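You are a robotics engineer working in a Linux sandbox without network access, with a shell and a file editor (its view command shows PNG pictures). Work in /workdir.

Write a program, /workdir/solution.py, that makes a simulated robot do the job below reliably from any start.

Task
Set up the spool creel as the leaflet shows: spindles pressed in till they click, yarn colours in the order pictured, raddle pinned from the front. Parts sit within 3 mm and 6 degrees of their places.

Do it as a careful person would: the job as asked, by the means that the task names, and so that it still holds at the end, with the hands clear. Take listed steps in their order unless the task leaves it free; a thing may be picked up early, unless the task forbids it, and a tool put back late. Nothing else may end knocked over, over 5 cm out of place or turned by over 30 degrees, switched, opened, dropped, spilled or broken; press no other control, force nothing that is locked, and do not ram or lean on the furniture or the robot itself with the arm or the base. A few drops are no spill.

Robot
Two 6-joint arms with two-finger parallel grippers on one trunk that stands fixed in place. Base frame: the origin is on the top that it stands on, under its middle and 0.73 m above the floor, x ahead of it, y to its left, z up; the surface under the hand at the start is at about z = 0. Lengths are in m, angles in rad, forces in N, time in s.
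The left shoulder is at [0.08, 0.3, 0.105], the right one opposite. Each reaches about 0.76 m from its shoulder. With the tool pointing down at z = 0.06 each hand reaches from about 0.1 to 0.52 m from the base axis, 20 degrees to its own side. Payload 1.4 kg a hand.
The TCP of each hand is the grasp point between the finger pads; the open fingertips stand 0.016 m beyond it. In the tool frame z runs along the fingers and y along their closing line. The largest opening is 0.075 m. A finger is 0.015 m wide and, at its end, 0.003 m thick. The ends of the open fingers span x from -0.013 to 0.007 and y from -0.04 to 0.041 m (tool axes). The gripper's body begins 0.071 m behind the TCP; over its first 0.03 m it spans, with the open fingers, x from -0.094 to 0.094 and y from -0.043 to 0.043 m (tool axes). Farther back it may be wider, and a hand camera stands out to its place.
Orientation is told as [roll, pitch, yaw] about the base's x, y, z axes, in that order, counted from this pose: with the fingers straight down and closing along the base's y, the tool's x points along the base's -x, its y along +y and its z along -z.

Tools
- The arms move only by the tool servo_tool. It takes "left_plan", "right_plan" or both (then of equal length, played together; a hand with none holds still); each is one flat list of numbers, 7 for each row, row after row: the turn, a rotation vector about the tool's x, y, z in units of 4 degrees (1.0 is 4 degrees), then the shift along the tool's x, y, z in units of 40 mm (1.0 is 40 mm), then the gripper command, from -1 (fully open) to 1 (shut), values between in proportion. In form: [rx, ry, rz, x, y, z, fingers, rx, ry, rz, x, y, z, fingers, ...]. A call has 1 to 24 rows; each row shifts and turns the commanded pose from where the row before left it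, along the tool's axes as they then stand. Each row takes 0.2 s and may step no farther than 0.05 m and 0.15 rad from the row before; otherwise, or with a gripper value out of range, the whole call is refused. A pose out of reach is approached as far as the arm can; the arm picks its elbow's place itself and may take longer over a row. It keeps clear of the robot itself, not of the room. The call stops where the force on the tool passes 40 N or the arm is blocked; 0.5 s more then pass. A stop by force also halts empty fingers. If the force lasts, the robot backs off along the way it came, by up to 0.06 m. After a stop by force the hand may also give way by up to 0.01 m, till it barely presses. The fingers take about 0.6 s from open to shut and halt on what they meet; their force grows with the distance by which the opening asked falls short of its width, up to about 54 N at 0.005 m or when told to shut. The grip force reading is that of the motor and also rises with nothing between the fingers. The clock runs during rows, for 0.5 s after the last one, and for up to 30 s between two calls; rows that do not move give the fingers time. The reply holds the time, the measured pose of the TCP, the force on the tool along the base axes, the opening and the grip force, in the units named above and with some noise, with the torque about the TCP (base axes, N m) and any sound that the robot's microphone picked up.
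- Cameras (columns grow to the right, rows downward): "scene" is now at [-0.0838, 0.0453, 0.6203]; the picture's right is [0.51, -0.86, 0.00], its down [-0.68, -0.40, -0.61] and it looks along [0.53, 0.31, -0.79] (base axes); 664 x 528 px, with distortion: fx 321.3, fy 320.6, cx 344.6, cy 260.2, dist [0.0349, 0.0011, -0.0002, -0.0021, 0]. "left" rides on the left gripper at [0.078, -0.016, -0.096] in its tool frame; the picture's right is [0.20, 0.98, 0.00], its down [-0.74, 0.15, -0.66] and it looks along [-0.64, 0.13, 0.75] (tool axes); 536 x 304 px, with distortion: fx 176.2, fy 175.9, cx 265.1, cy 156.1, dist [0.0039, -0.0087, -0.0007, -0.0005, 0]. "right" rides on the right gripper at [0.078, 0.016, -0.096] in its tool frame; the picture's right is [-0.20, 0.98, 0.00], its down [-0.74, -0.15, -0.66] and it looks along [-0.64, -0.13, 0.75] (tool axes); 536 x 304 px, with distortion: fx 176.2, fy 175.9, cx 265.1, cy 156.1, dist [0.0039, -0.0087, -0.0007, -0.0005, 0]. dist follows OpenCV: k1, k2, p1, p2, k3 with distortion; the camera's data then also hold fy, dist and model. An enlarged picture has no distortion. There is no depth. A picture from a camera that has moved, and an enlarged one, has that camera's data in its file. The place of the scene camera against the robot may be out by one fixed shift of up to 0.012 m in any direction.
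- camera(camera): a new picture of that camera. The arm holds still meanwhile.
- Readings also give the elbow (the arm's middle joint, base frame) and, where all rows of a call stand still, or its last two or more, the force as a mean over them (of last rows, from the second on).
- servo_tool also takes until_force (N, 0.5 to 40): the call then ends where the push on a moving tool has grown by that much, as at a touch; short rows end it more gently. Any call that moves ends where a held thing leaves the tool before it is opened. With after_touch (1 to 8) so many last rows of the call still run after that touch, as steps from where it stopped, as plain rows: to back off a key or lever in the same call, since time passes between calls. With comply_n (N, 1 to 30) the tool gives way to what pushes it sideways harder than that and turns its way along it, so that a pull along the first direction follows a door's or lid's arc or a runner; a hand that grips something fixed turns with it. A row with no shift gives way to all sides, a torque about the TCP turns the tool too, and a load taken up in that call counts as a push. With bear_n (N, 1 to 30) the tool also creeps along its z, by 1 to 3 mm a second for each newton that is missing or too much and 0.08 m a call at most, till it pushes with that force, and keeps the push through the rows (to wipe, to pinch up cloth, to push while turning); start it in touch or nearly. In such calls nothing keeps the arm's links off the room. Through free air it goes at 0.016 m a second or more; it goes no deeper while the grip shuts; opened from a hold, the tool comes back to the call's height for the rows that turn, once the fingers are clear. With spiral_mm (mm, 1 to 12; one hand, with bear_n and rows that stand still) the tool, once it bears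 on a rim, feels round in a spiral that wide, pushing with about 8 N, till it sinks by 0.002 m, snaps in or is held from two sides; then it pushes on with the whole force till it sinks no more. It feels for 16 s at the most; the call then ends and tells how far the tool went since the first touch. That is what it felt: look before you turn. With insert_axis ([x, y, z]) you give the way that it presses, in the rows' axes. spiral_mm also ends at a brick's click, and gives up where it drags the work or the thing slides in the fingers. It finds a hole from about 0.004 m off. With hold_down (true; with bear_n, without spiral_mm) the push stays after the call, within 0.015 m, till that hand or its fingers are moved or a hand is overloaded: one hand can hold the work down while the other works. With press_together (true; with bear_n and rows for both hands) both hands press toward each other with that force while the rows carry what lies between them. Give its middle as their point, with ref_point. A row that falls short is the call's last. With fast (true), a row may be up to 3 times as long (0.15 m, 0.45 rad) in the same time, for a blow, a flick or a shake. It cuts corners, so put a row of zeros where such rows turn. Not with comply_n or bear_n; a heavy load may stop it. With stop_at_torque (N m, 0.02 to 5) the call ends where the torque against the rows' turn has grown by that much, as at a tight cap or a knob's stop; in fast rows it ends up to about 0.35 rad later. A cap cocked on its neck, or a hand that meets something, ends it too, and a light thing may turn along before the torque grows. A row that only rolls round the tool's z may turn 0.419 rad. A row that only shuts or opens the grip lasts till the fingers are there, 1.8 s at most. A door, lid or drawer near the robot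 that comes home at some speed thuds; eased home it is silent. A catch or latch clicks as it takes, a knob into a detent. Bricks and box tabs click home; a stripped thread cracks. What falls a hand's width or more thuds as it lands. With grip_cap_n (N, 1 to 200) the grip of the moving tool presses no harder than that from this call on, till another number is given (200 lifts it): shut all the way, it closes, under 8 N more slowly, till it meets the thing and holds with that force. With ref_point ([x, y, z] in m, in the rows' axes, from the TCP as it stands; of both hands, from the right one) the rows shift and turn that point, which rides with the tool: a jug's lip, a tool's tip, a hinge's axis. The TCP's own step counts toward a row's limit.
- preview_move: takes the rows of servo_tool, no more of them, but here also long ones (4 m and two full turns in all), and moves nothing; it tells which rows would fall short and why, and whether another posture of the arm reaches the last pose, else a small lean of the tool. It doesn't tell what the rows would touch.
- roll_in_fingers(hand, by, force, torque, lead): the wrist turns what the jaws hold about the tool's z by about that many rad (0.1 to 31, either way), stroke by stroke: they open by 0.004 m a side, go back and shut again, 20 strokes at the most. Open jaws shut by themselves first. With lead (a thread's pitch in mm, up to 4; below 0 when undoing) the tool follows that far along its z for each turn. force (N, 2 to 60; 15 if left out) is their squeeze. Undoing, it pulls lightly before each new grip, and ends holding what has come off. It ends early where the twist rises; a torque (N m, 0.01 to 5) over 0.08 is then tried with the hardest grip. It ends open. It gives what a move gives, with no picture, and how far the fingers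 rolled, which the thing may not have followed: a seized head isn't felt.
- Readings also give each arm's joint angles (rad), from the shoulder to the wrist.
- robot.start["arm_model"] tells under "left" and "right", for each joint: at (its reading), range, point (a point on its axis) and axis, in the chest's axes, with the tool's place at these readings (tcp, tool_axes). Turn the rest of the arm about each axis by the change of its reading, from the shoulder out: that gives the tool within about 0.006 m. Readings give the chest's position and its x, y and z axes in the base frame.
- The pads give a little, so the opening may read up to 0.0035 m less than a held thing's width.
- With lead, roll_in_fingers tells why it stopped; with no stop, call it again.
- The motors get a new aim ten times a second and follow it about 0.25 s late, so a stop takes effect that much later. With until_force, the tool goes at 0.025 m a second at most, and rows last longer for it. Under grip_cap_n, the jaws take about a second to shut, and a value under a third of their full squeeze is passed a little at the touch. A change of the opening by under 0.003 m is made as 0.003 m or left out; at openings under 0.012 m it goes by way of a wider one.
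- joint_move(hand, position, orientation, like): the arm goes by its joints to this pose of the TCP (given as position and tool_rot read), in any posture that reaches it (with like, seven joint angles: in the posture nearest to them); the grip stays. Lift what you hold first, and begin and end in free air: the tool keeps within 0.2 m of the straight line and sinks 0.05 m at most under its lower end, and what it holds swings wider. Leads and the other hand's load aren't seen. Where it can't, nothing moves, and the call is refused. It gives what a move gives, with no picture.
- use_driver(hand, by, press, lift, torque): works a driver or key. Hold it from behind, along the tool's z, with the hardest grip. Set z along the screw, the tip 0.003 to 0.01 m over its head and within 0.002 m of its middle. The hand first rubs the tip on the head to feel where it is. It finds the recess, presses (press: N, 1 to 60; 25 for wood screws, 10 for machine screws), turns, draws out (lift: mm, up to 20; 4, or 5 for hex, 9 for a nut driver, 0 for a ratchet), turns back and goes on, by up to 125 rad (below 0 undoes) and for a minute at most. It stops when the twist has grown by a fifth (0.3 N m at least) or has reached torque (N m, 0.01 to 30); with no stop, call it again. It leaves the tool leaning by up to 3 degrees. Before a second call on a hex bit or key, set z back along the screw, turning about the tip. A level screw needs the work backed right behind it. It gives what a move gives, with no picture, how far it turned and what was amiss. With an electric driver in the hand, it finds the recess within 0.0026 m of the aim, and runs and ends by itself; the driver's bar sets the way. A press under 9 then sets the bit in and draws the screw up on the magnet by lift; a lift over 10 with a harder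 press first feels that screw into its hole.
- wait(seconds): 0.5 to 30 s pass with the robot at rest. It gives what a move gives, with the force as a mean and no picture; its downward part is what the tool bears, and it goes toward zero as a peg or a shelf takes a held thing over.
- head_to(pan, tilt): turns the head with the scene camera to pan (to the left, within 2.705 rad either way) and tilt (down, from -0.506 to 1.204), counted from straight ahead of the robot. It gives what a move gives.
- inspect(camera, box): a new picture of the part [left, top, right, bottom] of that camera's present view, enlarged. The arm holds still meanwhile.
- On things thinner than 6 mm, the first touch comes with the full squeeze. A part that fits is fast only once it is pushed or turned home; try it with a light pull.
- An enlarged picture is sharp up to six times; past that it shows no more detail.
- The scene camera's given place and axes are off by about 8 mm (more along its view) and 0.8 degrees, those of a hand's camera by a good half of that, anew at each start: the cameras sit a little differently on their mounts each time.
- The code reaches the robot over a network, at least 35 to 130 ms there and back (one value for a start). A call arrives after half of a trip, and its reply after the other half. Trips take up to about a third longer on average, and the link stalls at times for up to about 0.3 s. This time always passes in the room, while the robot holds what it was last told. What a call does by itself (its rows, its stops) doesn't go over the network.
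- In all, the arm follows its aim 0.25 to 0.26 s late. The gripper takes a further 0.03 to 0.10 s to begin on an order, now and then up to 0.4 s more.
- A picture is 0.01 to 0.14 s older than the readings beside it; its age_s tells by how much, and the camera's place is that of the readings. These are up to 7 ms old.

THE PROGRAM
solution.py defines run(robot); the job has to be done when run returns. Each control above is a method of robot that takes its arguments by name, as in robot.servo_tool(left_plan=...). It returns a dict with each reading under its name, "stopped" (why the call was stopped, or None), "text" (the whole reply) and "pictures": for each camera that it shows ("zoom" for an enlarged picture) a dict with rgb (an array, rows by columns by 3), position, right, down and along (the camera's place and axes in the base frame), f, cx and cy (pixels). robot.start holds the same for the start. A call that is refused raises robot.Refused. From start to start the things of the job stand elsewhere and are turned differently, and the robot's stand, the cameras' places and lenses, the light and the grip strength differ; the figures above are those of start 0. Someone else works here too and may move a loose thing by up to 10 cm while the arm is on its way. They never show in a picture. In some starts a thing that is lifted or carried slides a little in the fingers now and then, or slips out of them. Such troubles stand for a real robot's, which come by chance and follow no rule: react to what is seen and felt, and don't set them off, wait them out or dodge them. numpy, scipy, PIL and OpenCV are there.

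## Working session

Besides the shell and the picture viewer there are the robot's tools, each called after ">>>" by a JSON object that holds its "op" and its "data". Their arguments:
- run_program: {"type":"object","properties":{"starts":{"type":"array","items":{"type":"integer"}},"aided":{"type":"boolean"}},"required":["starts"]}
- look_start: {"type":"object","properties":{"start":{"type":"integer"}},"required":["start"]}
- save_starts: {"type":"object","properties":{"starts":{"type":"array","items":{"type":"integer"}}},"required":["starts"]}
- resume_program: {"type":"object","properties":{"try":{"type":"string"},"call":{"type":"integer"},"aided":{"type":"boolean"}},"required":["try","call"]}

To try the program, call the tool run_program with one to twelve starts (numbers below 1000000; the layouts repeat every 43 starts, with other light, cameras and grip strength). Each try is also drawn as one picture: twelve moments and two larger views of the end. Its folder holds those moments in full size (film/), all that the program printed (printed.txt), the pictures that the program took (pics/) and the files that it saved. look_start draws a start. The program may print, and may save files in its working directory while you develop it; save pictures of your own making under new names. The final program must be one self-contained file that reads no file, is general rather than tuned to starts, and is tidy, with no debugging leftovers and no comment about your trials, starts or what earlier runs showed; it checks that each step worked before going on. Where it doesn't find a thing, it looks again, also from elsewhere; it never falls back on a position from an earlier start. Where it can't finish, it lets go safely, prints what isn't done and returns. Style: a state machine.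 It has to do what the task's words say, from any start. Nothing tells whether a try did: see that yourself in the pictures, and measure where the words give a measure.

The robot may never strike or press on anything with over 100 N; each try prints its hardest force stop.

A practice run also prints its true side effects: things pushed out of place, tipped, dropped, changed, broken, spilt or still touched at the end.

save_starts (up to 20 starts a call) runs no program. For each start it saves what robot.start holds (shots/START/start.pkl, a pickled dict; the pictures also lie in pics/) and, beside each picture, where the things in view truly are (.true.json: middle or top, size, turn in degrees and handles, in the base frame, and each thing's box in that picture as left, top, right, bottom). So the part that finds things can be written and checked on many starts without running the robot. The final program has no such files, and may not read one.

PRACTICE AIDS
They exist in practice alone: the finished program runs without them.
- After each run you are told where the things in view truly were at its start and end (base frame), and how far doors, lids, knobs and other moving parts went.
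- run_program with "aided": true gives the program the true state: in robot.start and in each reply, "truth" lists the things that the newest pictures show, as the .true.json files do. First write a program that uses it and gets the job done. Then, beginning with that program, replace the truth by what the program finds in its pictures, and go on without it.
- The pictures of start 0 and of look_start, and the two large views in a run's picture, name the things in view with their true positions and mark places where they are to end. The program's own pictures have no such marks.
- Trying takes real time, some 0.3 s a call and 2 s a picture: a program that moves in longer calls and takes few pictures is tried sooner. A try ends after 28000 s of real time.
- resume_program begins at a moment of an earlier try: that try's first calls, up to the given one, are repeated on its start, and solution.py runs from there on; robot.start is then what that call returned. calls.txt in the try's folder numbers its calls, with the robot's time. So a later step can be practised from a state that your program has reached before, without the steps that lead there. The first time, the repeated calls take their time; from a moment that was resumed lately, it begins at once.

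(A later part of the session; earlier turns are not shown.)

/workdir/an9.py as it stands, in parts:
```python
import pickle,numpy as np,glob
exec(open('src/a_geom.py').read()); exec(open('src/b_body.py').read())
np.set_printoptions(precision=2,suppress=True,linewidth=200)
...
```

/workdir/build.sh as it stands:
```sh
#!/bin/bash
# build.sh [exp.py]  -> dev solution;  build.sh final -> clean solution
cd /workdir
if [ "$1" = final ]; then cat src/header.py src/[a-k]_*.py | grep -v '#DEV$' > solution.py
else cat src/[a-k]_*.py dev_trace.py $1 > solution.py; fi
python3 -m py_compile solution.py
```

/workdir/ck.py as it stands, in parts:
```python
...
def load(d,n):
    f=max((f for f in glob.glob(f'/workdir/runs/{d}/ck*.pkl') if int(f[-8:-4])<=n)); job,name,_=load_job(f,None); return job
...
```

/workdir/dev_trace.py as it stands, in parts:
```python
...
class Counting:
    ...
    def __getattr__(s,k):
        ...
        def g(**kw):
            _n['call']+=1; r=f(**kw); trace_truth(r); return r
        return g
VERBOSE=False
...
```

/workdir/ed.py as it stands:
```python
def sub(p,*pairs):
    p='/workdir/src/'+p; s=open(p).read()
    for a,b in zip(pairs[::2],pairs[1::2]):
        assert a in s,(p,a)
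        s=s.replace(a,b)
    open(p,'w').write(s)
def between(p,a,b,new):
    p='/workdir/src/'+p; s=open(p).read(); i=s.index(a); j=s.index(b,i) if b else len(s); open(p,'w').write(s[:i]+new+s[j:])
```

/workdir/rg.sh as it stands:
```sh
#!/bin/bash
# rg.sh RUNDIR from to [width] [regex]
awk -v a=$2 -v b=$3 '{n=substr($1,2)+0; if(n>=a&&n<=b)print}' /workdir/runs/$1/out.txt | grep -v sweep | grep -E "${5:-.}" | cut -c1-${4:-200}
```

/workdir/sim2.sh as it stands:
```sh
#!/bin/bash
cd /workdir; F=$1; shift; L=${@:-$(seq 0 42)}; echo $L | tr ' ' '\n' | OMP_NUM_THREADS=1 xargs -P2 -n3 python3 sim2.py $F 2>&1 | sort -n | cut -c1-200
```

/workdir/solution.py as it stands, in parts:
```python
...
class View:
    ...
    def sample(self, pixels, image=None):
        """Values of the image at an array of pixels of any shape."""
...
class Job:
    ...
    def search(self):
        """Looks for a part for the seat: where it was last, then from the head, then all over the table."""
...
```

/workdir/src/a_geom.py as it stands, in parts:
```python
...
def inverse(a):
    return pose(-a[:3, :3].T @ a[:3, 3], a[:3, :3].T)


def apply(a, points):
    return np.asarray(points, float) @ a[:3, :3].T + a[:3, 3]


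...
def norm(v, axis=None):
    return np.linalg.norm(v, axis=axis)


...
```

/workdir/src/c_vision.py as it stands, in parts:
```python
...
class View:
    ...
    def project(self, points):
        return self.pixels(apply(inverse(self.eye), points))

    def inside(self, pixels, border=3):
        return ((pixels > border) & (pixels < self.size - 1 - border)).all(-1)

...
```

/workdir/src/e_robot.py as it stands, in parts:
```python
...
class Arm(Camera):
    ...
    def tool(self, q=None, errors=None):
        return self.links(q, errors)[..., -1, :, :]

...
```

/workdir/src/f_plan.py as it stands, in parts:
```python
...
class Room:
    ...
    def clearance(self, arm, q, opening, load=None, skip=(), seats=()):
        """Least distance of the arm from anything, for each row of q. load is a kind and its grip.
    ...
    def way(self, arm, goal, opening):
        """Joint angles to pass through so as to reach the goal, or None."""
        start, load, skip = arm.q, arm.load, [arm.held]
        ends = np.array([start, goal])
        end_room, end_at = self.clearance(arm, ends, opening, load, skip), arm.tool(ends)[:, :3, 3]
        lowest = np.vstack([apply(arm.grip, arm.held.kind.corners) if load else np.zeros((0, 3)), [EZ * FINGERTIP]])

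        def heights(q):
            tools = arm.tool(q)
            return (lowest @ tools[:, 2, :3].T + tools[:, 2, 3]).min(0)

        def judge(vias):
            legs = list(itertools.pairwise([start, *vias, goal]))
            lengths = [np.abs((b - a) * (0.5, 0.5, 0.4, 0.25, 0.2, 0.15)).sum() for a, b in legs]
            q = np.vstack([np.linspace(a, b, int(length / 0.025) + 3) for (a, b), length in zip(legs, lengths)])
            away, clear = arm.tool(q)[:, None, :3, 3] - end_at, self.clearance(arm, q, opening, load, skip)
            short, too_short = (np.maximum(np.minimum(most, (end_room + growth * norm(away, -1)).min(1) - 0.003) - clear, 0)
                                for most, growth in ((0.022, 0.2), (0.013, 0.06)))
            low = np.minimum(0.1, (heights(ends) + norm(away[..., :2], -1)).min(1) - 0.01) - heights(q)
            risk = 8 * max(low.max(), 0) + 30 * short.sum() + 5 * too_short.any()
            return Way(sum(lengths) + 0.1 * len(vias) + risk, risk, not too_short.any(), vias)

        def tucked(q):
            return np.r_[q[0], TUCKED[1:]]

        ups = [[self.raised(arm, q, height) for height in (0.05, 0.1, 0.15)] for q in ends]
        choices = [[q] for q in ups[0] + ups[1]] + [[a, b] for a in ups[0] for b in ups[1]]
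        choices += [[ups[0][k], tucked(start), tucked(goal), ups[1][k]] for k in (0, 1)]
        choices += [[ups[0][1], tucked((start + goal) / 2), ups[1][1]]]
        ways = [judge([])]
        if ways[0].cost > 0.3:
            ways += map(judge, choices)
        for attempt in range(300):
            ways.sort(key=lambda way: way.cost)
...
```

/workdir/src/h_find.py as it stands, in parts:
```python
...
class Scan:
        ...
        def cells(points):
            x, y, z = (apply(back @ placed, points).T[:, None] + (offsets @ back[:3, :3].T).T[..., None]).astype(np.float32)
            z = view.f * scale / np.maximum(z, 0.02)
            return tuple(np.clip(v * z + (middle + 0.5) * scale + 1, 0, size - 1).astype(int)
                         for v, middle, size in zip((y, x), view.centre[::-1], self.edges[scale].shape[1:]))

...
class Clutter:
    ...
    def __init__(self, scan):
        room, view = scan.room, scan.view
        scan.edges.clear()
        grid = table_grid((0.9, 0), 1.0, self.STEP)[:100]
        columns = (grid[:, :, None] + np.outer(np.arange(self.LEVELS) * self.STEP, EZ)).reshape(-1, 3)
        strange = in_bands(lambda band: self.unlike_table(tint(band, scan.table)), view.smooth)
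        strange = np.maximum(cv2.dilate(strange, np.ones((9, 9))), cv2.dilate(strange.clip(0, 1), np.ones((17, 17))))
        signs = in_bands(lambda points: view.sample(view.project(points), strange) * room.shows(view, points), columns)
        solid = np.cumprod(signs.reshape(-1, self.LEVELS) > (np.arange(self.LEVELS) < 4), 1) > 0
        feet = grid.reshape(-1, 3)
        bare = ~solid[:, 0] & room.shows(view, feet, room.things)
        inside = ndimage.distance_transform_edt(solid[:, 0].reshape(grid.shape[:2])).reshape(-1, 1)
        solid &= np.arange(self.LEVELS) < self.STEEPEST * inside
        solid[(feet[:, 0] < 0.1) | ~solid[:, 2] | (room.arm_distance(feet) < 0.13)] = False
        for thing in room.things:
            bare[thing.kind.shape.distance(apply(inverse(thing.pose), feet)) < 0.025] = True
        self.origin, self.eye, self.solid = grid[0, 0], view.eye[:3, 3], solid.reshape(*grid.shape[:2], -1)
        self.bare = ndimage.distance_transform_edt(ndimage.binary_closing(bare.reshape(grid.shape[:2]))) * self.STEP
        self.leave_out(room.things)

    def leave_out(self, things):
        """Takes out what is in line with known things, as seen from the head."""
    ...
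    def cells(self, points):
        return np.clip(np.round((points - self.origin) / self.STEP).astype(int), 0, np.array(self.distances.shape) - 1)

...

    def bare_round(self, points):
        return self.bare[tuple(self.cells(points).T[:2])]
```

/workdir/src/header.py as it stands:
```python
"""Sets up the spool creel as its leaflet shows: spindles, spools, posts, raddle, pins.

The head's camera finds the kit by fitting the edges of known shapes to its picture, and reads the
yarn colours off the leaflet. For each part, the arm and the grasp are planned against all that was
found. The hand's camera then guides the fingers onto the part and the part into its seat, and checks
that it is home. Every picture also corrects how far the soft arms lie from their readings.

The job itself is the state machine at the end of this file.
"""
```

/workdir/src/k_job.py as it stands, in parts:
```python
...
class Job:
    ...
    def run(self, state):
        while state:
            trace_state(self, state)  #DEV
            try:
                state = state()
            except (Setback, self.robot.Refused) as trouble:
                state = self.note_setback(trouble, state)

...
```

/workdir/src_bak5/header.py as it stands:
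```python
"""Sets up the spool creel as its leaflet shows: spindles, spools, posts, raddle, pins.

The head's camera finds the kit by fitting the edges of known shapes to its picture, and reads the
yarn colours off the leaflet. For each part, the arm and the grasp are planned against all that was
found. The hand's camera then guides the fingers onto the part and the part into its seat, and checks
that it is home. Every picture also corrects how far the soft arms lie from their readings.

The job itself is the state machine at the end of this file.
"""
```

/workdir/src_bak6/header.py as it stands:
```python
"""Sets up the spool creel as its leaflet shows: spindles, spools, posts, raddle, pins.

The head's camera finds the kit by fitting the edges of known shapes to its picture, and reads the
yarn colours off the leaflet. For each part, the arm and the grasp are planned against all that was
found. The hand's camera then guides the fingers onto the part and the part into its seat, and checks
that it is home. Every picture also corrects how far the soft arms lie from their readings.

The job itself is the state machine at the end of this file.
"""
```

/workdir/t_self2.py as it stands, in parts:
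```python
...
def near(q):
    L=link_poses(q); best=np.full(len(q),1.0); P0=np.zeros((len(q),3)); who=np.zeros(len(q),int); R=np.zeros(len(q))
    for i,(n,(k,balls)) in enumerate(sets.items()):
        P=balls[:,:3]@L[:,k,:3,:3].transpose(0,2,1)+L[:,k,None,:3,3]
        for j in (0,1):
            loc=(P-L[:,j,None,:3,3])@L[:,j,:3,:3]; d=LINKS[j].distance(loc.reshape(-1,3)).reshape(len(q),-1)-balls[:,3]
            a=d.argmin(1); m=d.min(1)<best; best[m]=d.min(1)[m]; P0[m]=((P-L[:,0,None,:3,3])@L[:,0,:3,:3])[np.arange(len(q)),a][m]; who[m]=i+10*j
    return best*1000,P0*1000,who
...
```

View /workdir/view/a.png

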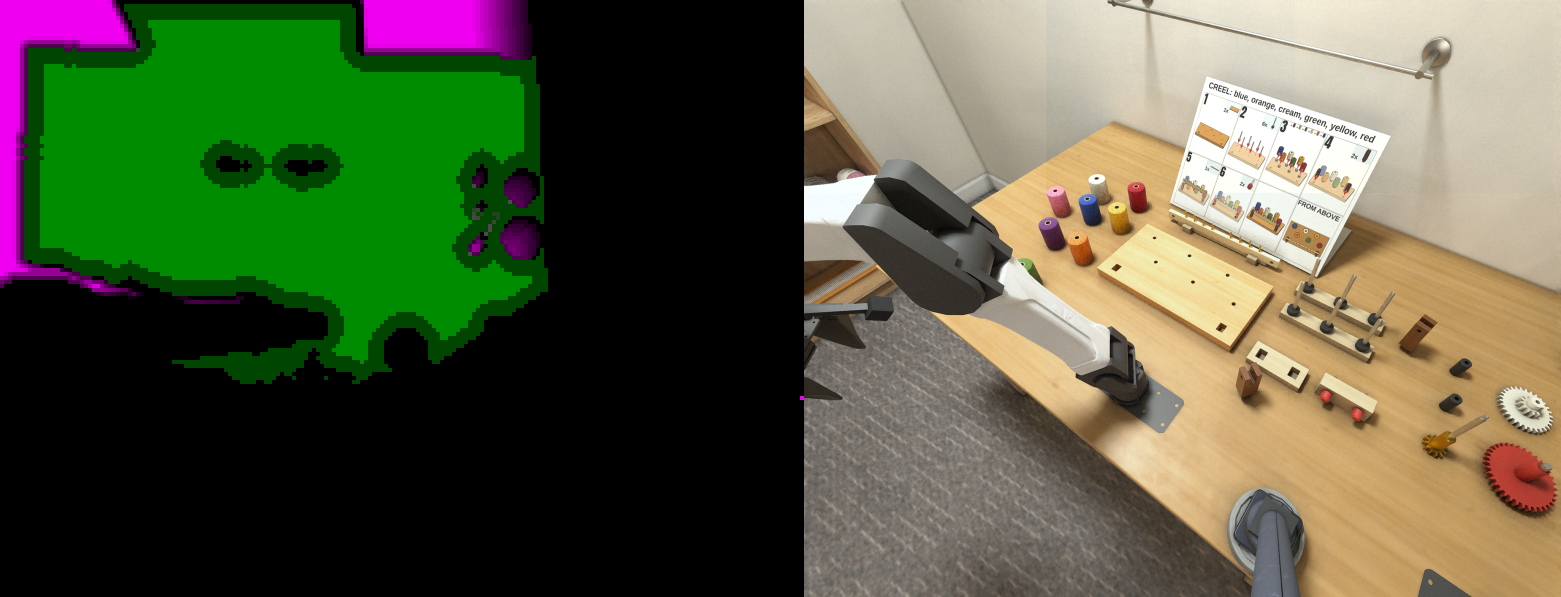

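```bash
cd /workdir; for d in runs/052_*; do echo -n "$(stat -c %y $d/film.png | cut -c12-16) "; done; echo; cat > /tmp/e3.py <<'E'
from ed import *
sub('h_find.py',
"""        self.leave_out(room.things)
""","""        ahead = apply(inverse(view.eye), feet)[:, 2] > 0
        self.in_view = ndimage.binary_erosion((ahead & view.inside(view.project(feet))).reshape(grid.shape[:2]), iterations=5)
        self.leave_out(room.things)
""",
"""    def bare_round(self, points):""","""    def out_of_view(self, points):
        return ~self.in_view[tuple(self.cells(points).T[:2])]

    def bare_round(self, points):""")
sub('f_plan.py',
"""        \"\"\"Joint angles to pass through so as to reach the goal, or None.\"\"\"
""","""        \"\"\"Joint angles to pass through so as to reach the goal, or None. Beyond the head's view the hand keeps high and near.\"\"\"
""",
"""        def judge(vias):
""","""        def boldness(q):
            at = arm.tool(q)[:, :3, 3]
            return np.maximum(norm((at - arm.stand[:3, 3])[:, :2], 1) - 0.36, 0.15 - heights(q))

        def judge(vias):
""",
"""            away, clear = arm.tool(q)[:, None, :3, 3] - end_at, self.clearance(arm, q, opening, load, skip)
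""","""            at, clear = arm.tool(q)[:, :3, 3], self.clearance(arm, q, opening, load, skip)
            away = at[:, None] - end_at
""",
"""            risk = 8 * max(low.max(), 0) + 30 * short.sum() + 5 * too_short.any()
""","""            bold = (boldness(q) - np.maximum((boldness(ends) - norm(away[..., :2], -1) + 0.03).max(1), 0))[self.clutter.out_of_view(at)]
            risk = 8 * max(low.max(), 0) + 20 * bold.max(initial=0) + 30 * short.sum() + 5 * too_short.any()
""")
E
PYTHONPATH=. python3 /tmp/e3.py; grep -n "clutter" sim.py | cut -c1-260; ./rg.sh 052_start146 900 1477 150 "CHOOSE|SETBACK|PUSH|FINAL|DOUBT|WORK" | head -50
```

```text
00:00 00:00 00:00 00:00 00:00 00:00 00:00 00:00 00:00 00:00 
38:def real_clutter(B):
59:    B,T=world(S); w.room.things+=T; w.board=T[0]; w.first_place=T[0].middle; w.reading=Reading(0,['blue','orange','cream','green','yellow','red']); w.room.clutter=real_clutter(B); return True
[986 1111s] FINAL raddle 0.82 [-1.53  0.57  0.33 -0.35  0.58  0.38] [ 0.   -1.08  0.25]
[989 1129s] CHOOSE push-out right tilt -90 w0 at [  7.   0. -10.] cost 2.8 via
[1002 1147s] CHOOSE left pin right tilt -70 w16 at [ 9.  0. 52.] cost 6.6 
[1159 1310s] WORK 22.0 -> 18.4
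[1165 1318s] WORK 18.4 -> 11.4
[1186 1337s] WORK 11.4 -> 12.2
[1191 1340s] SETBACK insert the hand can't reach that far
[1209 1364s] CHOOSE right pin left tilt 90 w16 at [-9.  0. 55.] cost 6.3 
[1254 1437s] WORK 20.8 -> 13.9
[1261 1445s] WORK 13.9 -> 8.2
[1266 1451s] WORK 8.2 -> 1.0
[1272 1458s] FINAL pin 0.77 [-0.44 -0.11  2.95] [ 0.   -0.19  0.61]
[1272 1458s] PUSH right pin left tilt 90 w0 at [-7.  0. 61.] cost 1.9
[1286 1478s] FINAL pin 0.77 [0.16 0.13 1.89] [-0.    0.26 -0.2 ]
[1289 1506s] CHOOSE push-out right tilt -100 w0 at [  5.   0. -11.] cost 2.9 via
[1305 1527s] CHOOSE left pin right tilt -70 w16 at [ 9.  0. 52.] cost 11.0 
[1374 1610s] WORK 21.1 -> 12.7
[1381 1618s] WORK 12.7 -> 6.7
[1393 1652s] FINAL pin 0.70 [0.33 0.32 7.96] [ 0.   -1.24 -1.86]
[1393 1652s] PUSH left pin right tilt -75 w0 at [ 6.  0. 64.] cost 2.4
[1422 1727s] FINAL pin 0.71 [0.27 0.61 4.75] [-0.   -0.36 -1.18]
[1422 1727s] PUSH left pin right tilt -75 w0 at [ 6.  0. 64.] cost 2.2
[1446 1796s] FINAL pin 0.72 [0.1  0.78 2.95] [-0.   -0.37 -0.92]
[1446 1796s] PUSH left pin right tilt -75 w0 at [ 6.  0. 64.] cost 2.2
[1473 1870s] FINAL pin 0.72 [-0.49  0.7   1.71] [-0.   -0.52 -1.14]
```

```bash
cd /workdir; cat > /tmp/e4.py <<'E'
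from ed import *
sub('f_plan.py',
"""            bold = (boldness(q) - np.maximum((boldness(ends) - norm(away[..., :2], -1) + 0.03).max(1), 0))[self.clutter.out_of_view(at)]
            risk = 8 * max(low.max(), 0) + 20 * bold.max(initial=0) + 30 * short.sum() + 5 * too_short.any()
""","""            bold = boldness(q) - np.maximum((end_boldness + 0.03 - norm(away[..., :2], -1)).max(1), 0)
            bold = bold[self.clutter.out_of_view(at)] if self.clutter else bold
            risk = 8 * max(low.max(), 0) + 20 * bold.max(initial=0) + 30 * short.sum() + 5 * too_short.any()
""",
"""        ups = [[self.raised""","""        end_boldness = boldness(ends)
        ups = [[self.raised""")
s=open('dev_trace.py').read()
s=s.replace("    return r\n","    if w.room.clutter and not hasattr(w.room.clutter,'in_view'): w.room.clutter.in_view=np.zeros((100,201),bool); w.room.clutter.in_view[15:,70:]=True\n    return r\n",1)
open('dev_trace.py','w').write(s)
E
PYTHONPATH=. python3 /tmp/e4.py; sed -n 38,52p sim.py | cut -c1-220; ./build.sh; cat > /tmp/p2.py <<'E'
import sys; sys.argv=['x']
exec(open('/workdir/ck.py').read())
job=load('052_start133',870); arm=job.room.arms[1]; room=job.room
a=np.array([1.34,0.29,0.86,-0.95,0.12,-1.57])
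print([k for k in vars(arm)])
type(arm).q=property(lambda s: s._q); room.arms[0]._q=room.arms[0].parked
for a,b in ((a,arm.parked),(arm.parked,a),(arm.parked,np.array([0.98,-0.1,0.05,1.2,0,0])),(np.array([1.36,0.14,0.3,1.02,-0.2,-1.75]),arm.parked)):
    arm._q=a; t0=time.time(); W=room.way(arm,b,.04); print('%.1fs'%(time.time()-t0),np.round(W,2).tolist())
    Q=np.vstack([np.linspace(u,v,20) for u,v in zip([a]+W[:-1],W)]); T=arm.tool(Q)[:,:3,3]; o=room.clutter.out_of_view(T)
    print('  out of view: max r %.0f min z %.0f'%(norm((T[o]-arm.stand[:3,3])[:,:2],1).max()*1000,T[o,2].min()*1000))
E
python3 /tmp/p2.py
```

```text
def real_clutter(B):
    maps=[pickle.load(open(f,'rb')) for f in sorted(glob.glob('/workdir/view/clut_*.pkl'))]
    solid,bare,origin,eye,P=min(maps,key=lambda m: norm(m[4][:2,3]-B[:2,3]))
    c=Clutter.__new__(Clutter); solid=solid.copy(); g=origin+np.stack(np.meshgrid(np.arange(100),np.arange(solid.shape[1]),[0],indexing='ij'),-1)[:,:,0]*0.01
    solid[g[...,1]-P[1,3]>-0.47]=False
    c.origin,c.eye,c.solid=origin+(B[:3,3]-P[:3,3])*(1,1,0),eye,solid; c.leave_out([]); c.B=B
    c.bare_round=lambda p: np.minimum(c.distance(p),np.minimum(0.75-p[:,0],0.7-norm(p[:,:2]-B[:2,3],1)))
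    return c
def lying(k,x,y,yaw): r=POST.rests[k]; return Thing(POST,pose((x,y,0),turn(EZ*yaw*DEG))@shifted(r,-apply(r,POST.middle)*(1,1,0)))
def world(s):
    B,T=true_things(s); T.append(Thing(LEAFLET,LEAF.get(s,B@flat_pose(0.2,0)@LEAFLET.rests[0])))
    def spool(c,p): T.append(Thing(SPOOL,p)); T[-1].colour=c
    spool('purple',B@flat_pose(-.075,.32)); spool('pink',B@flat_pose(.015,.395))
    if s in(15,17,37): spool('orange',B@flat_pose(-.149,.243))
    T+={2:[lying(1,.331,.01,L2)],15:[lying(2,.318,-.083,94)],36:[lying(2,.141,.039,-54)],7:[Thing(POST,flat_pose(.166,.361,36*DEG))],32:[Thing(POST,flat_pose(*P32))]}.get(s,[])
['robot', 'name', 'held', 'errors', 'covariance', 'first_covariance', 'f', 'centre', 'size', 'stand', 'parked', 'q', 'grip', 'clicked', 'calibrated', 'trouble', 'read', 'opening', 'force', 'aim', 'asked', 'mount', 'balls']
0.3s [[1.34, 0.13, 0.79, -0.72, 0.12, -1.57], [1.34, -0.25, 0.05, 1.3, 0.0, 0.0], [-2.3, -0.25, 0.05, 1.3, 0.0, 0.0], [-2.3, 0.26, -0.46, 1.4, 0.0, -0.0], [-2.3, 0.4, -0.45, 1.45, 0.0, 0.0]]
  out of view: max r 349 min z 171
0.3s [[-2.3, 0.26, -0.46, 1.4, 0.0, -0.0], [-2.3, -0.25, 0.05, 1.3, 0.0, 0.0], [1.34, -0.25, 0.05, 1.3, 0.0, 0.0], [1.34, 0.13, 0.79, -0.72, 0.12, -1.57], [1.34, 0.29, 0.86, -0.95, 0.12, -1.57]]
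  out of view: max r 349 min z 171
0.2s [[-2.3, 0.26, -0.46, 1.4, 0.0, -0.0], [0.98, -0.1, 0.05, 1.2, 0.0, 0.0]]
  out of view: max r 349 min z 171
0.2s [[1.36, 0.14, -0.09, 1.42, -0.2, -1.75], [-2.3, 0.26, -0.46, 1.4, 0.0, -0.0], [-2.3, 0.4, -0.45, 1.45, 0.0, 0.0]]
  out of view: max r 351 min z 171
```

```bash
cd /workdir; sed -i 's/c.leave_out(\[\]); c.B=B/c.leave_out([]); c.B=B; c.in_view=(g[...,1]>-0.3)\&(g[...,0]>0.05)\&(g[...,1]<0.85)/' sim.py; cat > /tmp/e5.py <<'E'
from ed import *
sub('k_job.py',"except (Setback, self.robot.Refused) as trouble:","except (Setback, self.robot.Refused, ValueError) as trouble:")
E
PYTHONPATH=. python3 /tmp/e5.py; ./build.sh; timeout 560 ./sim2.sh -x $(seq 0 42) | cut -c1-110 | sort -n | awk '{printf "%s; ", $0} END {print ""}' | sed 's/push-out:[^ ]*//g' | cut -c1-3000
```

```text
0 9s OK ; 1 14s OK ; 2 22s OK Rpost:l105/10.7via  Lpin:l-70/6.7; 3 45s OK Lpin:l90/12.5via Lpin:r100/6.9  4 8s OK ; 5 4s FAIL !(free_part: NG left post)x5; 6 60s OK shift by orange:l45/6.1via35,20:20.0>4.3  Lpin:l-70/6.2  Rpin; 7 8s OK ; 8 12s OK raddle:l-15/6.2; 9 12s OK Rpin:r-60/6.2; 10 13s OK ; 11 11s OK ; 12 14s OK ; 13 16s OK  14 8s OK ; 15 65s OK Lpost:r-0/3.7via shift by red:r75/2.8via17,10:20.0>3.3 Rpost:l-90/14.7via  Rpi; 16 27s OK Lpost:r50/6.5  Lpin:r-70/6.4; 17 27s OK  Lpin:r-70/6.7; 18 8s OK ; 19 27s OK  Lpin:r-70/6.7  20 8s OK ; 21 15s OK ; 22 8s OK ; 23 8s OK ; 24 9s OK ; 25 51s OK  Rpin:l110/12.5via; 26 12s OK ; 27 63s OK shift by orange:l45/6.1via35,20:20.0>4.3  Lpin:l-70/6.2  Rpi; 28 11s OK raddle:l-0/11.3via; 29 8s OK ; 30 9s OK ; 31 12s OK ; 32 10s OK raddle:l-0/10.8via; 33 27s OK  Lpin:r-70/6.7  34 14s OK ; 35 34s OK  Lpin:l-80/7.1 Rpin:r-70/6.0viaTIGHT; 36 14s OK Rpost:l105/16.8via Rpost:l70/6.7via; 37 27s OK  Lpin:r-70/6.8  38 28s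 OK  Lpin:r-70/6.5  39 9s OK ; 40 12s OK Rpin:r100/7.2; 41 22s OK raddle:r15/10.4via  Lpin:l-70/7.4; 42 37s OK raddle:r-0/9.9via  Lpin:l-80/7.1 Rpin:r-70/6.0viaTIGHT; 
```

```bash
cd /workdir; cat build.sh; cat src/j_skills.py | grep -v "#DEV"
```

```text
#!/bin/bash
# build.sh [exp.py]  -> dev solution;  build.sh final -> clean solution
cd /workdir
if [ "$1" = final ]; then cat src/header.py src/[a-k]_*.py | grep -v '#DEV$' > solution.py
else cat src/[a-k]_*.py dev_trace.py $1 > solution.py; fi
python3 -m py_compile solution.py


# ----------------------------------------------------------------------------------------------
# Handling one part with one arm
# ----------------------------------------------------------------------------------------------

FIRM_GRIP = np.array([0.001, 0.0003, 0.001, 0.005, 0.015, 0.005])
LOOSE_GRIP = np.array([0.004, 0.0005, 0.004, 0.01, 0.08, 0.02])
SLIPPED_GRIP = np.array([0.008, 0.0005, 0.012, 0.015, 0.25, 0.03])


class Hand:
    """The skills of an arm that is guided by its own camera. refuge is the last pose at which it was clear."""

    def __init__(self, room, arm):
        self.room, self.arm, self.refuge = room, arm, None

    def travel(self, goal, opening=None):
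        arm = self.arm
        opening = arm.asked if opening is None else opening
        way = self.room.way(arm, goal, arm.opening if arm.held else max(opening, arm.opening))
        if way is None:
            raise Setback("there is no clear way")
        self.refuge = None
        arm.sweep(*way, opening=opening)
        self.refuge = arm.tool()

    def get_clear(self):
        """Backs out of whatever the hand has got into; returns the part that has left its fingers, if one has."""
        arm, slipped = self.arm, None
        if arm.held:
            arm.set_fingers(0, free=False)
            if arm.opening < 0.003:
                slipped, arm.held = arm.held, None
        refuge, self.refuge = self.refuge, None
        if refuge is not None and norm(gap(arm.tool(), refuge)[:3]) > 0.004:
            arm.back_off(refuge, 0.005)
        return slipped

    def views(self, close):
        return [self.arm.picture(), self.arm.picture_of(close)]

    def measure(self, part, shifts, near=()):
        """Measures a part that stands or lies up to about so far from its known place, and those near it."""
        views = self.views(part.corners())
        for shift in shifts:
            loose = {thing: sliding(thing, shift, min(20 * shift, 0.15)) for thing in (part, *near)}
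            sight = Sight(self.room, self.arm, views, loose).run()
            missed = [thing for thing in near if sight.misses(thing)] if sight.sees(part) else [part]
            if not missed:
                sight.keep()
                return sight
        raise Lost(missed[0])

    def size_up(self, part):
        """Measures a part and its neighbours before the fingers go between them."""
        near = [thing for thing in self.room.things
                if thing is not part and thing.kind in PARTS and not thing.base and norm(thing.middle - part.middle) < 0.16]
        self.measure(part, (0.003, 0.01), near)

    def sight_of(self, board, views, loose, grip=None):
        """Fits views of the base and of things on it. Where they fit badly, the things have given more or the base has slid."""
        given = {thing: 6 * spreads for thing, spreads in loose.items() if thing.home}
        best, judged = Sight(self.room, self.arm, views, loose, grip, [board]).run(), [board, *given]
        for wider in (given, {board: sliding(board, 0.002, 0.016)}, {board: sliding(board, 0.008, 0.05)}):
            if wider and any(best.count.get(thing, 0) >= 40 and best.mean_support([thing]) < 0.65 for thing in judged):
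                other = Sight(self.room, self.arm, views, {**wider, **loose, **wider}, grip, [board]).run()
                best = other if other.mean_support(judged) > best.mean_support(judged) + 0.06 else best
        if best.misses(board) and best.mean_support(judged) < 0.5:
            raise Lost(board)
        return best

    def check_grip(self, close=None, loose=None, board=None):
        """Measures how the held part sits in the fingers, along with the things on the base that it is to meet."""
        arm, part, loose = self.arm, self.arm.held, loose or {}
        if arm.opening < 0.003:
            raise Lost(part)
        views = self.views(part.corners() if close is None else close)
        for grip in (FIRM_GRIP, LOOSE_GRIP, SLIPPED_GRIP):
            sight = self.sight_of(board, views, loose, grip) if board else Sight(self.room, arm, views, loose, grip).run()
            if sight.sees(part):
                return sight.keep()
        raise Setback(f"the {part.name} doesn't show in the fingers")

    def close_on(self, part, tool, width):
        """From the standoff, closes the fingers on a part; returns how far it lay from where they were to have it."""
        arm = self.arm
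        arm.settle(part.pose @ tool @ pose(-EZ * 0.022), within=0.002, calls=2)
        self.measure(part, (0.001, 0.004))
        for _ in range(4):
            arm.settle(part.pose @ tool, PAD, 0.001, calls=3)
            self.measure(part, (0.001, 0.004))
            miss = gap(pose(PAD), inverse(arm.tool()) @ part.pose @ tool @ pose(PAD))
            if norm(miss[:3]) < 0.0015 and norm(miss[3:]) < 0.03:
                break
        arm.set_fingers(0, free=False, grip_cap_n=part.kind.squeeze)
        if not -0.005 < arm.opening - width < 0.002:
            self.let_go(width + self.room.slack)
            raise Lost(part)
        return miss

    def drag(self, spool, hold, shift):
        """Slides the base over the table by a spool on it."""
        arm, board, width = self.arm, spool.base, hold.grasp.width
        tool = inverse(spool.pose) @ hold.tool
        self.travel(arm.joints(hold.tool @ pose(-EZ * STANDOFF)), width + self.room.slack)
        self.measure(spool, (0.003, 0.01))
        self.close_on(spool, tool, width)
        before, self.refuge = arm.tool(), None
        try:
            arm.haul(shift)
        finally:
            board.pose = shifted(board.pose, (arm.tool() - before)[:3, 3] * (0.8, 0.8, 0))
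            self.let_go(width + self.room.slack)
        self.measure(board, (0.005, 0.015))

    def push_out(self, pin, tool, goal):
        """Pushes a pin from behind with the shut fingers to a pose farther out of its block."""
        arm, placed = self.arm, inverse(pin.base.pose) @ goal
        for _ in range(2):
            arm.settle(pin.pose @ pose(-EZ * 0.007) @ tool, PAD, 0.001, calls=3)
            self.measure(pin, (0.001, 0.004))
        arm.slide(pin.base.pose @ placed @ pose(EZ * 0.003) @ tool, 0.002, free=False)
        arm.back_off(self.refuge)
        pin.local = placed
        self.measure(pin, (0.003, 0.006))
        if pin.local[0, 3] > placed[0, 3] + 0.003:
            raise Setback("the pin doesn't slide in its block")

    def grasp(self, part, grasp, source):
        """From the standoff, takes the part out of its place."""
        arm, tool = self.arm, grasp.tool
        miss = self.close_on(part, tool, grasp.width)
        part.sit_in(None)
        arm.held, arm.grip = part, nudged(pose(PAD), miss * (1, 0, 1, 0, 1, 0)) @ pose(-PAD) @ inverse(tool)
        self.refuge = shifted(arm.tool(), source.way)
        if arm.slide(self.refuge, 0.005)["stopped"]:
            raise Setback(f"the {part.name} doesn't come free")
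        arm.settle(self.refuge, PAD, 0.003, 0.1, 2)
        self.check_grip()

    def let_go(self, opening):
        """Opens the fingers and backs them off."""
        self.arm.set_fingers(opening)
        self.arm.held, self.refuge = None, self.arm.tool() @ pose(-EZ * STANDOFF)
        self.arm.back_off(self.refuge)

    def set_down(self, goal, opening):
        """Lowers the held part onto the table at a pose and lets go of it."""
        arm, part = self.arm, self.arm.held
        self.check_grip()
        arm.settle(shifted(goal, EZ * 0.005) @ inverse(arm.grip), part.kind.middle @ arm.grip[:3, :3].T + arm.grip[:3, 3], 0.002)
        arm.slide(shifted(arm.tool(), -EZ * 0.008), 0.002, free=False)
        arm.relax()
        self.let_go(opening)
        part.pose = shifted(goal, -EZ * part.kind.shape.lowest(goal))
        self.measure(part, (0.003, 0.01))

    def offset(self, goal):
        """Where the held part's feet are, in the frame of its goal."""
        part = self.arm.held
        return apply(inverse(goal) @ part.pose, part.kind.feet) - part.kind.feet

    def hover(self, seat, height, within, aside=(0, 0)):
        """Holds the part at a height over its seat, by sight."""
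        arm, part = self.arm, self.arm.held
        for _ in range(4):
            arm.settle(seat.pose() @ pose((*aside, height)) @ inverse(arm.grip), arm.grip[:3, 3], within,
                       0.005 if len(part.kind.feet) > 1 else 0.015, 4)
            self.watch(seat)
            if norm(self.offset(seat.pose())[:, :2] - aside, 1).max() < 1.5 * within:
                return

    def watch(self, seat):
        part = self.arm.held
        close = apply(part.pose, part.kind.corners.clip((-0.02, -0.08, 0), (0.02, 0.08, 0.03)))
        self.check_grip(np.vstack([close, apply(seat.pose(), [EZ * part.kind.mouths[0]])]), seat.loose(), seat.board)

    def stir(self, seat, first, last):
        """Works the held part down from one height over its seat to another, and looks where it has got to."""
        arm, now = self.arm, self.offset(seat.pose())[:, 2].mean()
        arm.stir(seat.pose(), arm.grip[:3, 3], first - now, last - now, arm.held.kind.stir)
        self.watch(seat)
        return self.offset(seat.pose())[:, 2].max()

    def enter(self, seat, mouth):
        """Brings the part through a mouth, which it meets at that height over its seat.

        The camera judges distance least well, so the attempts spread along its line of sight.
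        """
        arm, kind = self.arm, self.arm.held.kind
        ray = unit(-apply(inverse(seat.pose()), arm.eye()[:3, 3])[:2])
        for attempt, farther in enumerate((0, 1, -1, 2, 0, -2, 1, -1)):
            self.hover(seat, mouth + 0.003, 0.0007, 0.0013 * farther * ray)
            above = self.stir(seat, mouth + 0.001, mouth - kind.lead - 0.004) - mouth
            if above < -kind.lead - 0.0015:
                return
            arm.slide(shifted(arm.tool(), seat.pose()[:3, 2] * 0.005), 0.003)
        raise Setback(f"the {arm.held.name} doesn't go in")

    def insert(self, seat, stop):
        """From above its seat, puts the held part in and presses it on to the stop where it is let go."""
        arm, kind = self.arm, self.arm.held.kind
        self.watch(seat)
        arm.clicked = False
        for mouth in kind.mouths:
            self.enter(seat, mouth)
        if kind.pushes:
            return self.work_in(seat, stop)
        goal = seat.pose()
        end = shifted(arm.tool(), -goal[:3, 2] * self.offset(goal)[:, 2].mean())
        arm.slide(end, 0.005, free=False)
        if not arm.clicked:
            arm.press(end, arm.grip[:3, 3], -goal[:3, 2], kind.push)
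        arm.relax()
        if kind is SPINDLE and arm.clicked:
            return
        self.watch(seat)
        if kind is SPINDLE or self.offset(seat.pose())[:, 2].max() > 0.006:
            raise Setback(f"the {arm.held.name} doesn't go home")

    def work_in(self, seat, stop):
        """Works a part that its hole already guides on toward a stop. It is held lightly, so that it can line up."""
        self.arm.set_fingers(0, free=False, grip_cap_n=10)
        out, stalls = self.offset(seat.pose())[:, 2].max(), 0
        while out > stop + 0.0015 and stalls < 2:
            self.hover(seat, out, 0.001)
            before, out = out, self.stir(seat, out, max(out - 0.008, stop - 0.002))
            stalls += out > before - 0.003
        self.arm.relax()

    def push_home(self, seat, tool, beyond):
        """Pushes a part that is part way in with the shut fingers; tool is their pose on it once it is home.

        What it sits in gives a little, so the fingers go somewhat beyond, and ease off slowly lest it spring back.
        """
        arm, out = self.arm, apply(inverse(seat.pose()), seat.part.pose[:3, 3])[2]
        for _ in range(2):
            arm.settle(seat.pose() @ pose(EZ * (out + 0.008)) @ tool, PAD, 0.001, calls=3)
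            self.sight_of(seat.board, self.views(seat.part.corners()), seat.loose()).keep()
        home = seat.pose()
        now = (inverse(home) @ arm.tool() @ inverse(tool))[2, 3]
        arm.stir(home, apply(inverse(tool), seat.kind.corners[-1] * EZ), out + 0.002 - now, -beyond - now, seat.kind.stir)
        arm.slide(home @ pose(EZ * 0.006) @ tool, 0.0008, free=False)
        arm.back_off(self.refuge)

    def check_seated(self, seat):
        """Measures the part that has been let go in a seat; returns whether it is home, or None if it doesn't show."""
        part, kind, home = seat.part, seat.kind, seat.pose()
        views, along = self.views(apply(home, np.vstack([kind.corners, kind.corners + EZ * 0.01]))), np.abs(home[:3, 2]).round()
        scan, rated = Scan(self.room, self.arm, views[0], home[:3, 3], 0.2), []
        for out, shift in ((0, 0.0007), (0.005, 0.001), (0.01, 0.001), (0.015, 0.001), (0.02, 0.001), (0, 0.004)):
            if shift > 0.001 and any(rating > 0.45 for rating, _, _ in rated):
                break
            part.pose = guess = home @ pose(EZ * out)
            spreads = np.r_[np.maximum(shift, 0.0025 * along), 15 * shift * (1 - kind.round * along)]
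            sight = self.sight_of(seat.board, views, {part: spreads, **seat.loose()})
            part.pose = sight.state(sight.fit.x)[1][part]
            if sight.sees(part) and apply(inverse(home), part.pose[:3, 3])[2] > -0.003:
                rated.append((sight.close_support[part] * scan.suits(part), guess, sight))
                if rated[-1][0] > 0.7:
                    break
        rating, part.pose, sight = max(rated, key=lambda entry: entry[0], default=(0, home, None))
        if rating < 0.3:
            return None
        sight.keep()
        miss = apply(inverse(seat.pose()) @ part.pose, kind.feet) - kind.feet
        upright = angle_between(part.pose[:3, 2], seat.pose()[:3, 2]) < 5 * DEG
        return upright and np.abs(miss[:, :2]).max() < 0.003 and miss[:, 2].max() < kind.play + 0.0002 * min(seat.setbacks, 4) * bool(kind.pushes)
```

```bash
cd /workdir; ./build.sh final; cp solution.py final_v1.py; rm -rf src_bak7; cp -r src src_bak7; wc -l solution.py; grep -n "note(\|trace_\|DEV\|describe\|truth\|open(\|pickle\|print(" solution.py; python3 - <<'E'
import ast,builtins,re,symtable
src=open('/workdir/solution.py').read(); tree=ast.parse(src)
g={}; exec(src,g)
def walk(t):
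    for s in t.get_symbols():
        if s.is_global() and s.is_referenced() and s.get_name() not in g and not hasattr(builtins,s.get_name()): print('undefined',s.get_name(),t.get_name())
    if t.get_type()=='function':
        kids={x.get_name() for c in t.get_children() for x in c.get_symbols()}
        for s in t.get_symbols():
            if s.is_local() and not s.is_referenced() and s.get_name() not in kids and s.get_name() not in('_','self','.0'): print('unused local',s.get_name(),t.get_name())
    for c in t.get_children(): walk(c)
walk(symtable.symtable(src,'s','exec'))
names=[n.name for n in ast.walk(tree) if isinstance(n,(ast.FunctionDef,ast.ClassDef))]+[k for k in g if k.isupper()]
print('unused',[n for n in names if len(re.findall(r'\b'+n+r'\b',src))<2])
print('longest line',max(map(len,src.splitlines())))
import random; random.seed(); S=random.sample(range(1000,100000),10); print(S,[s%43 for s in S])
E
grep -n "^\s*#" solution.py | grep -v "# ---" | cut -c1-140
```

```text
2642 solution.py
2389:        print(f"Setback in '{state.__name__}': {trouble}")
2637:        print("Not done: " + ", ".join(missing) if missing else "The creel is set up.")
undefined z top
undefined x top
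undefined kind top
undefined y top
unused local outline prism
unused local axis prism
unused local up lowest
unused local opening finger_balls
unused local x finger_balls
unused local k _measure
unused local hand __init__
unused local x socket
unused local y socket
unused local z socket
unused local half_x socket
unused local half_y socket
unused local errors eye
unused local here slopes
unused local here levers
unused local skip shows
unused local kind of
unused local points arm_distance
unused local skip clearance
unused local part best_push
unused local pushes best_push
unused local place best_push
unused local ahead viewpoints
unused local outward viewpoints
unused local tool raised
unused local across raised
unused local unseen __init__
unused local back __init__
unused local eye scene
unused local poses scene
unused local function in_bands
unused local printed read_leaflet
unused local colours seats_as_pictured
unused local free stopovers
unused local shift measure
unused local attempt enter
unused ['yaw_of', 'wobbling', 'on_level']
longest line 155
[59163, 62235, 55833, 72169, 99772, 60684, 96422, 50130, 34905, 83414] [38, 14, 19, 15, 12, 11, 16, 35, 32, 37]
26:# Poses (4 x 4 matrices) and shapes
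223:# The arms: kinematics and bodies. Joint angles count from the upper arm upright, the rest level.
354:# Pictures, and fitting the edges of known shapes to them
497:# The kit. A part's origin is the end that goes in first, and its z points out of its seat.
694:# Tints are redness, blueness and lightness: logarithms of ratios, counted from the table's colour.
753:# The robot: cameras and arms that learn how far they truly lie from their readings
1067:# Planning: how to hold a part, and ways that keep clear of everything
1321:# Measuring things whose place is roughly known
1447:# Finding things whose place is not known
1724:# Where the parts go
1856:# Handling one part with one arm
2125:# Keeping track of where everything is
2355:# The job: a state machine. Each state is a method that returns the next state.
```

```bash
cd /workdir; python3 - <<'E'
import re
moved=''
for f,names in (('a_geom.py',['yaw_of','on_level']),('g_look.py',['wobbling'])):
    s=open('src/'+f).read()
    for n in names:
        m=re.search(r'def %s\(.*?\n\n\n'%n,s+'\n\n',re.S)
        if not m: print('not in',f,n); continue
        moved+=m.group(0); s=(s+'\n\n').replace(m.group(0),'').rstrip('\n')+'\n'
    open('src/'+f,'w').write(s)
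d=open('dev_trace.py').read(); open('dev_trace.py','w').write(moved+d); print(moved)
E
PYTHONPATH=. python3 -c "
from ed import *
sub('j_skills.py','for attempt, farther in enumerate((0, 1, -1, 2, 0, -2, 1, -1)):','for farther in (0, 1, -1, 2, 0, -2, 1, -1):')"; grep -n "attempt" src/j_skills.py | cut -c1-150; ./build.sh final; diff final_v1.py solution.py; python3 -c "exec(open('solution.py').read()); print('ok')"; cp solution.py final_v1.py
```

```text
not in a_geom.py on_level
def yaw_of(a):
    return float(np.arctan2(a[1, 0], a[0, 0]))


def wobbling(shift, lean):
    """Spreads of a thing that may be off in every way."""
    return np.array([shift] * 3 + [lean] * 3)



194:        The camera judges distance least well, so the attempts spread along its line of sight.
201:            note('RES', kind.name, attempt, 'above %.1f' % (above * 1000), 'IN' if above < -kind.lead - 0.0015 else 'OUT')  #DEV
84,87d83
< def yaw_of(a):
<     return float(np.arctan2(a[1, 0], a[0, 0]))
< 
< 
1331,1335d1326
< def wobbling(shift, lean):
<     """Spreads of a thing that may be off in every way."""
<     return np.array([shift] * 3 + [lean] * 3)
< 
< 
2045c2036
<         for attempt, farther in enumerate((0, 1, -1, 2, 0, -2, 1, -1)):
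---
>         for farther in (0, 1, -1, 2, 0, -2, 1, -1):
ok
```

```bash
cd /workdir; sed -i "s/note('RES', kind.name, attempt,/note('RES', kind.name, farther,/" src/j_skills.py; grep -n -B2 -A9 "def on_level" src/*.py
```

```text
src/c_vision.py-31-        return np.concatenate([flat, np.ones_like(flat[..., :1])], -1) @ self.eye[:3, :3].T
src/c_vision.py-32-
src/c_vision.py:33:    def on_level(self, pixels, z):
src/c_vision.py-34-        rays = self.rays(pixels)
src/c_vision.py-35-        return self.eye[:3, 3] + rays * (z - self.eye[2, 3]) / np.minimum(rays[..., 2:], -1e-3)
src/c_vision.py-36-
src/c_vision.py-37-    def sample(self, pixels, image=None):
src/c_vision.py-38-        """Values of the image at an array of pixels of any shape."""
src/c_vision.py-39-        image = self.smooth if image is None else image
src/c_vision.py-40-        flat = pixels.reshape(-1, 2).astype(np.float32)
src/c_vision.py-41-        grid = np.pad(flat, ((0, 512 - len(flat) % 512), (0, 0))).reshape(-1, 512, 2)
src/c_vision.py-42-        values = cv2.remap(image, grid, None, cv2.INTER_LINEAR, borderMode=cv2.BORDER_REPLICATE)
```

```bash
cd /workdir; sed -i '33,36d' src/c_vision.py; grep -n "\.rays(\|def rays" src/*.py | cut -c1-120; ./build.sh final; python3 - <<'E'
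import ast,re
src=open('/workdir/solution.py').read(); tree=ast.parse(src); g={}; exec(src,g)
names=[n.name for n in ast.walk(tree) if isinstance(n,(ast.FunctionDef,ast.ClassDef))]+[k for k in g if k.isupper()]
print('unused',[n for n in names if len(re.findall(r'\b'+n+r'\b',src))<2])
E
sed -n 14,36p src/c_vision.py
```

```text
src/c_vision.py:29:    def rays(self, pixels):
unused ['rays']

    def __init__(self, rgb, f, centre, eye):
        self.rgb, self.f, self.centre, self.eye = np.ascontiguousarray(rgb), f, np.array(centre), eye
        self.size = np.array(self.rgb.shape[1::-1])
        self.smooth = cv2.GaussianBlur(self.rgb.astype(np.float32), (0, 0), 0.7)

    def pixels(self, local):
        return local[..., :2] / np.maximum(local[..., 2:], 1e-3) * self.f + self.centre

    def project(self, points):
        return self.pixels(apply(inverse(self.eye), points))

    def inside(self, pixels, border=3):
        return ((pixels > border) & (pixels < self.size - 1 - border)).all(-1)

    def rays(self, pixels):
        flat = (np.asarray(pixels, float) - self.centre) / self.f
        return np.concatenate([flat, np.ones_like(flat[..., :1])], -1) @ self.eye[:3, :3].T

    def sample(self, pixels, image=None):
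        """Values of the image at an array of pixels of any shape."""
        image = self.smooth if image is None else image
        flat = pixels.reshape(-1, 2).astype(np.float32)
```

```bash
cd /workdir; sed -i '29,32d' src/c_vision.py; sed -n 25,31p src/c_vision.py; ./build.sh final; python3 -c "exec(open('solution.py').read()); print('ok')"; cp solution.py final_v1.py; md5sum solution.py; rm -rf runs/04*/fit*.jpg runs/05[01]*/fit*.jpg; df -h . | tail -1
```

```text
    def inside(self, pixels, border=3):
        return ((pixels > border) & (pixels < self.size - 1 - border)).all(-1)

    def sample(self, pixels, image=None):
        """Values of the image at an array of pixels of any shape."""
        image = self.smooth if image is None else image
ok
a9da24998880ac5134c947c70b901e04  solution.py
/dev/vda        252G   18G   64G  22% /
```

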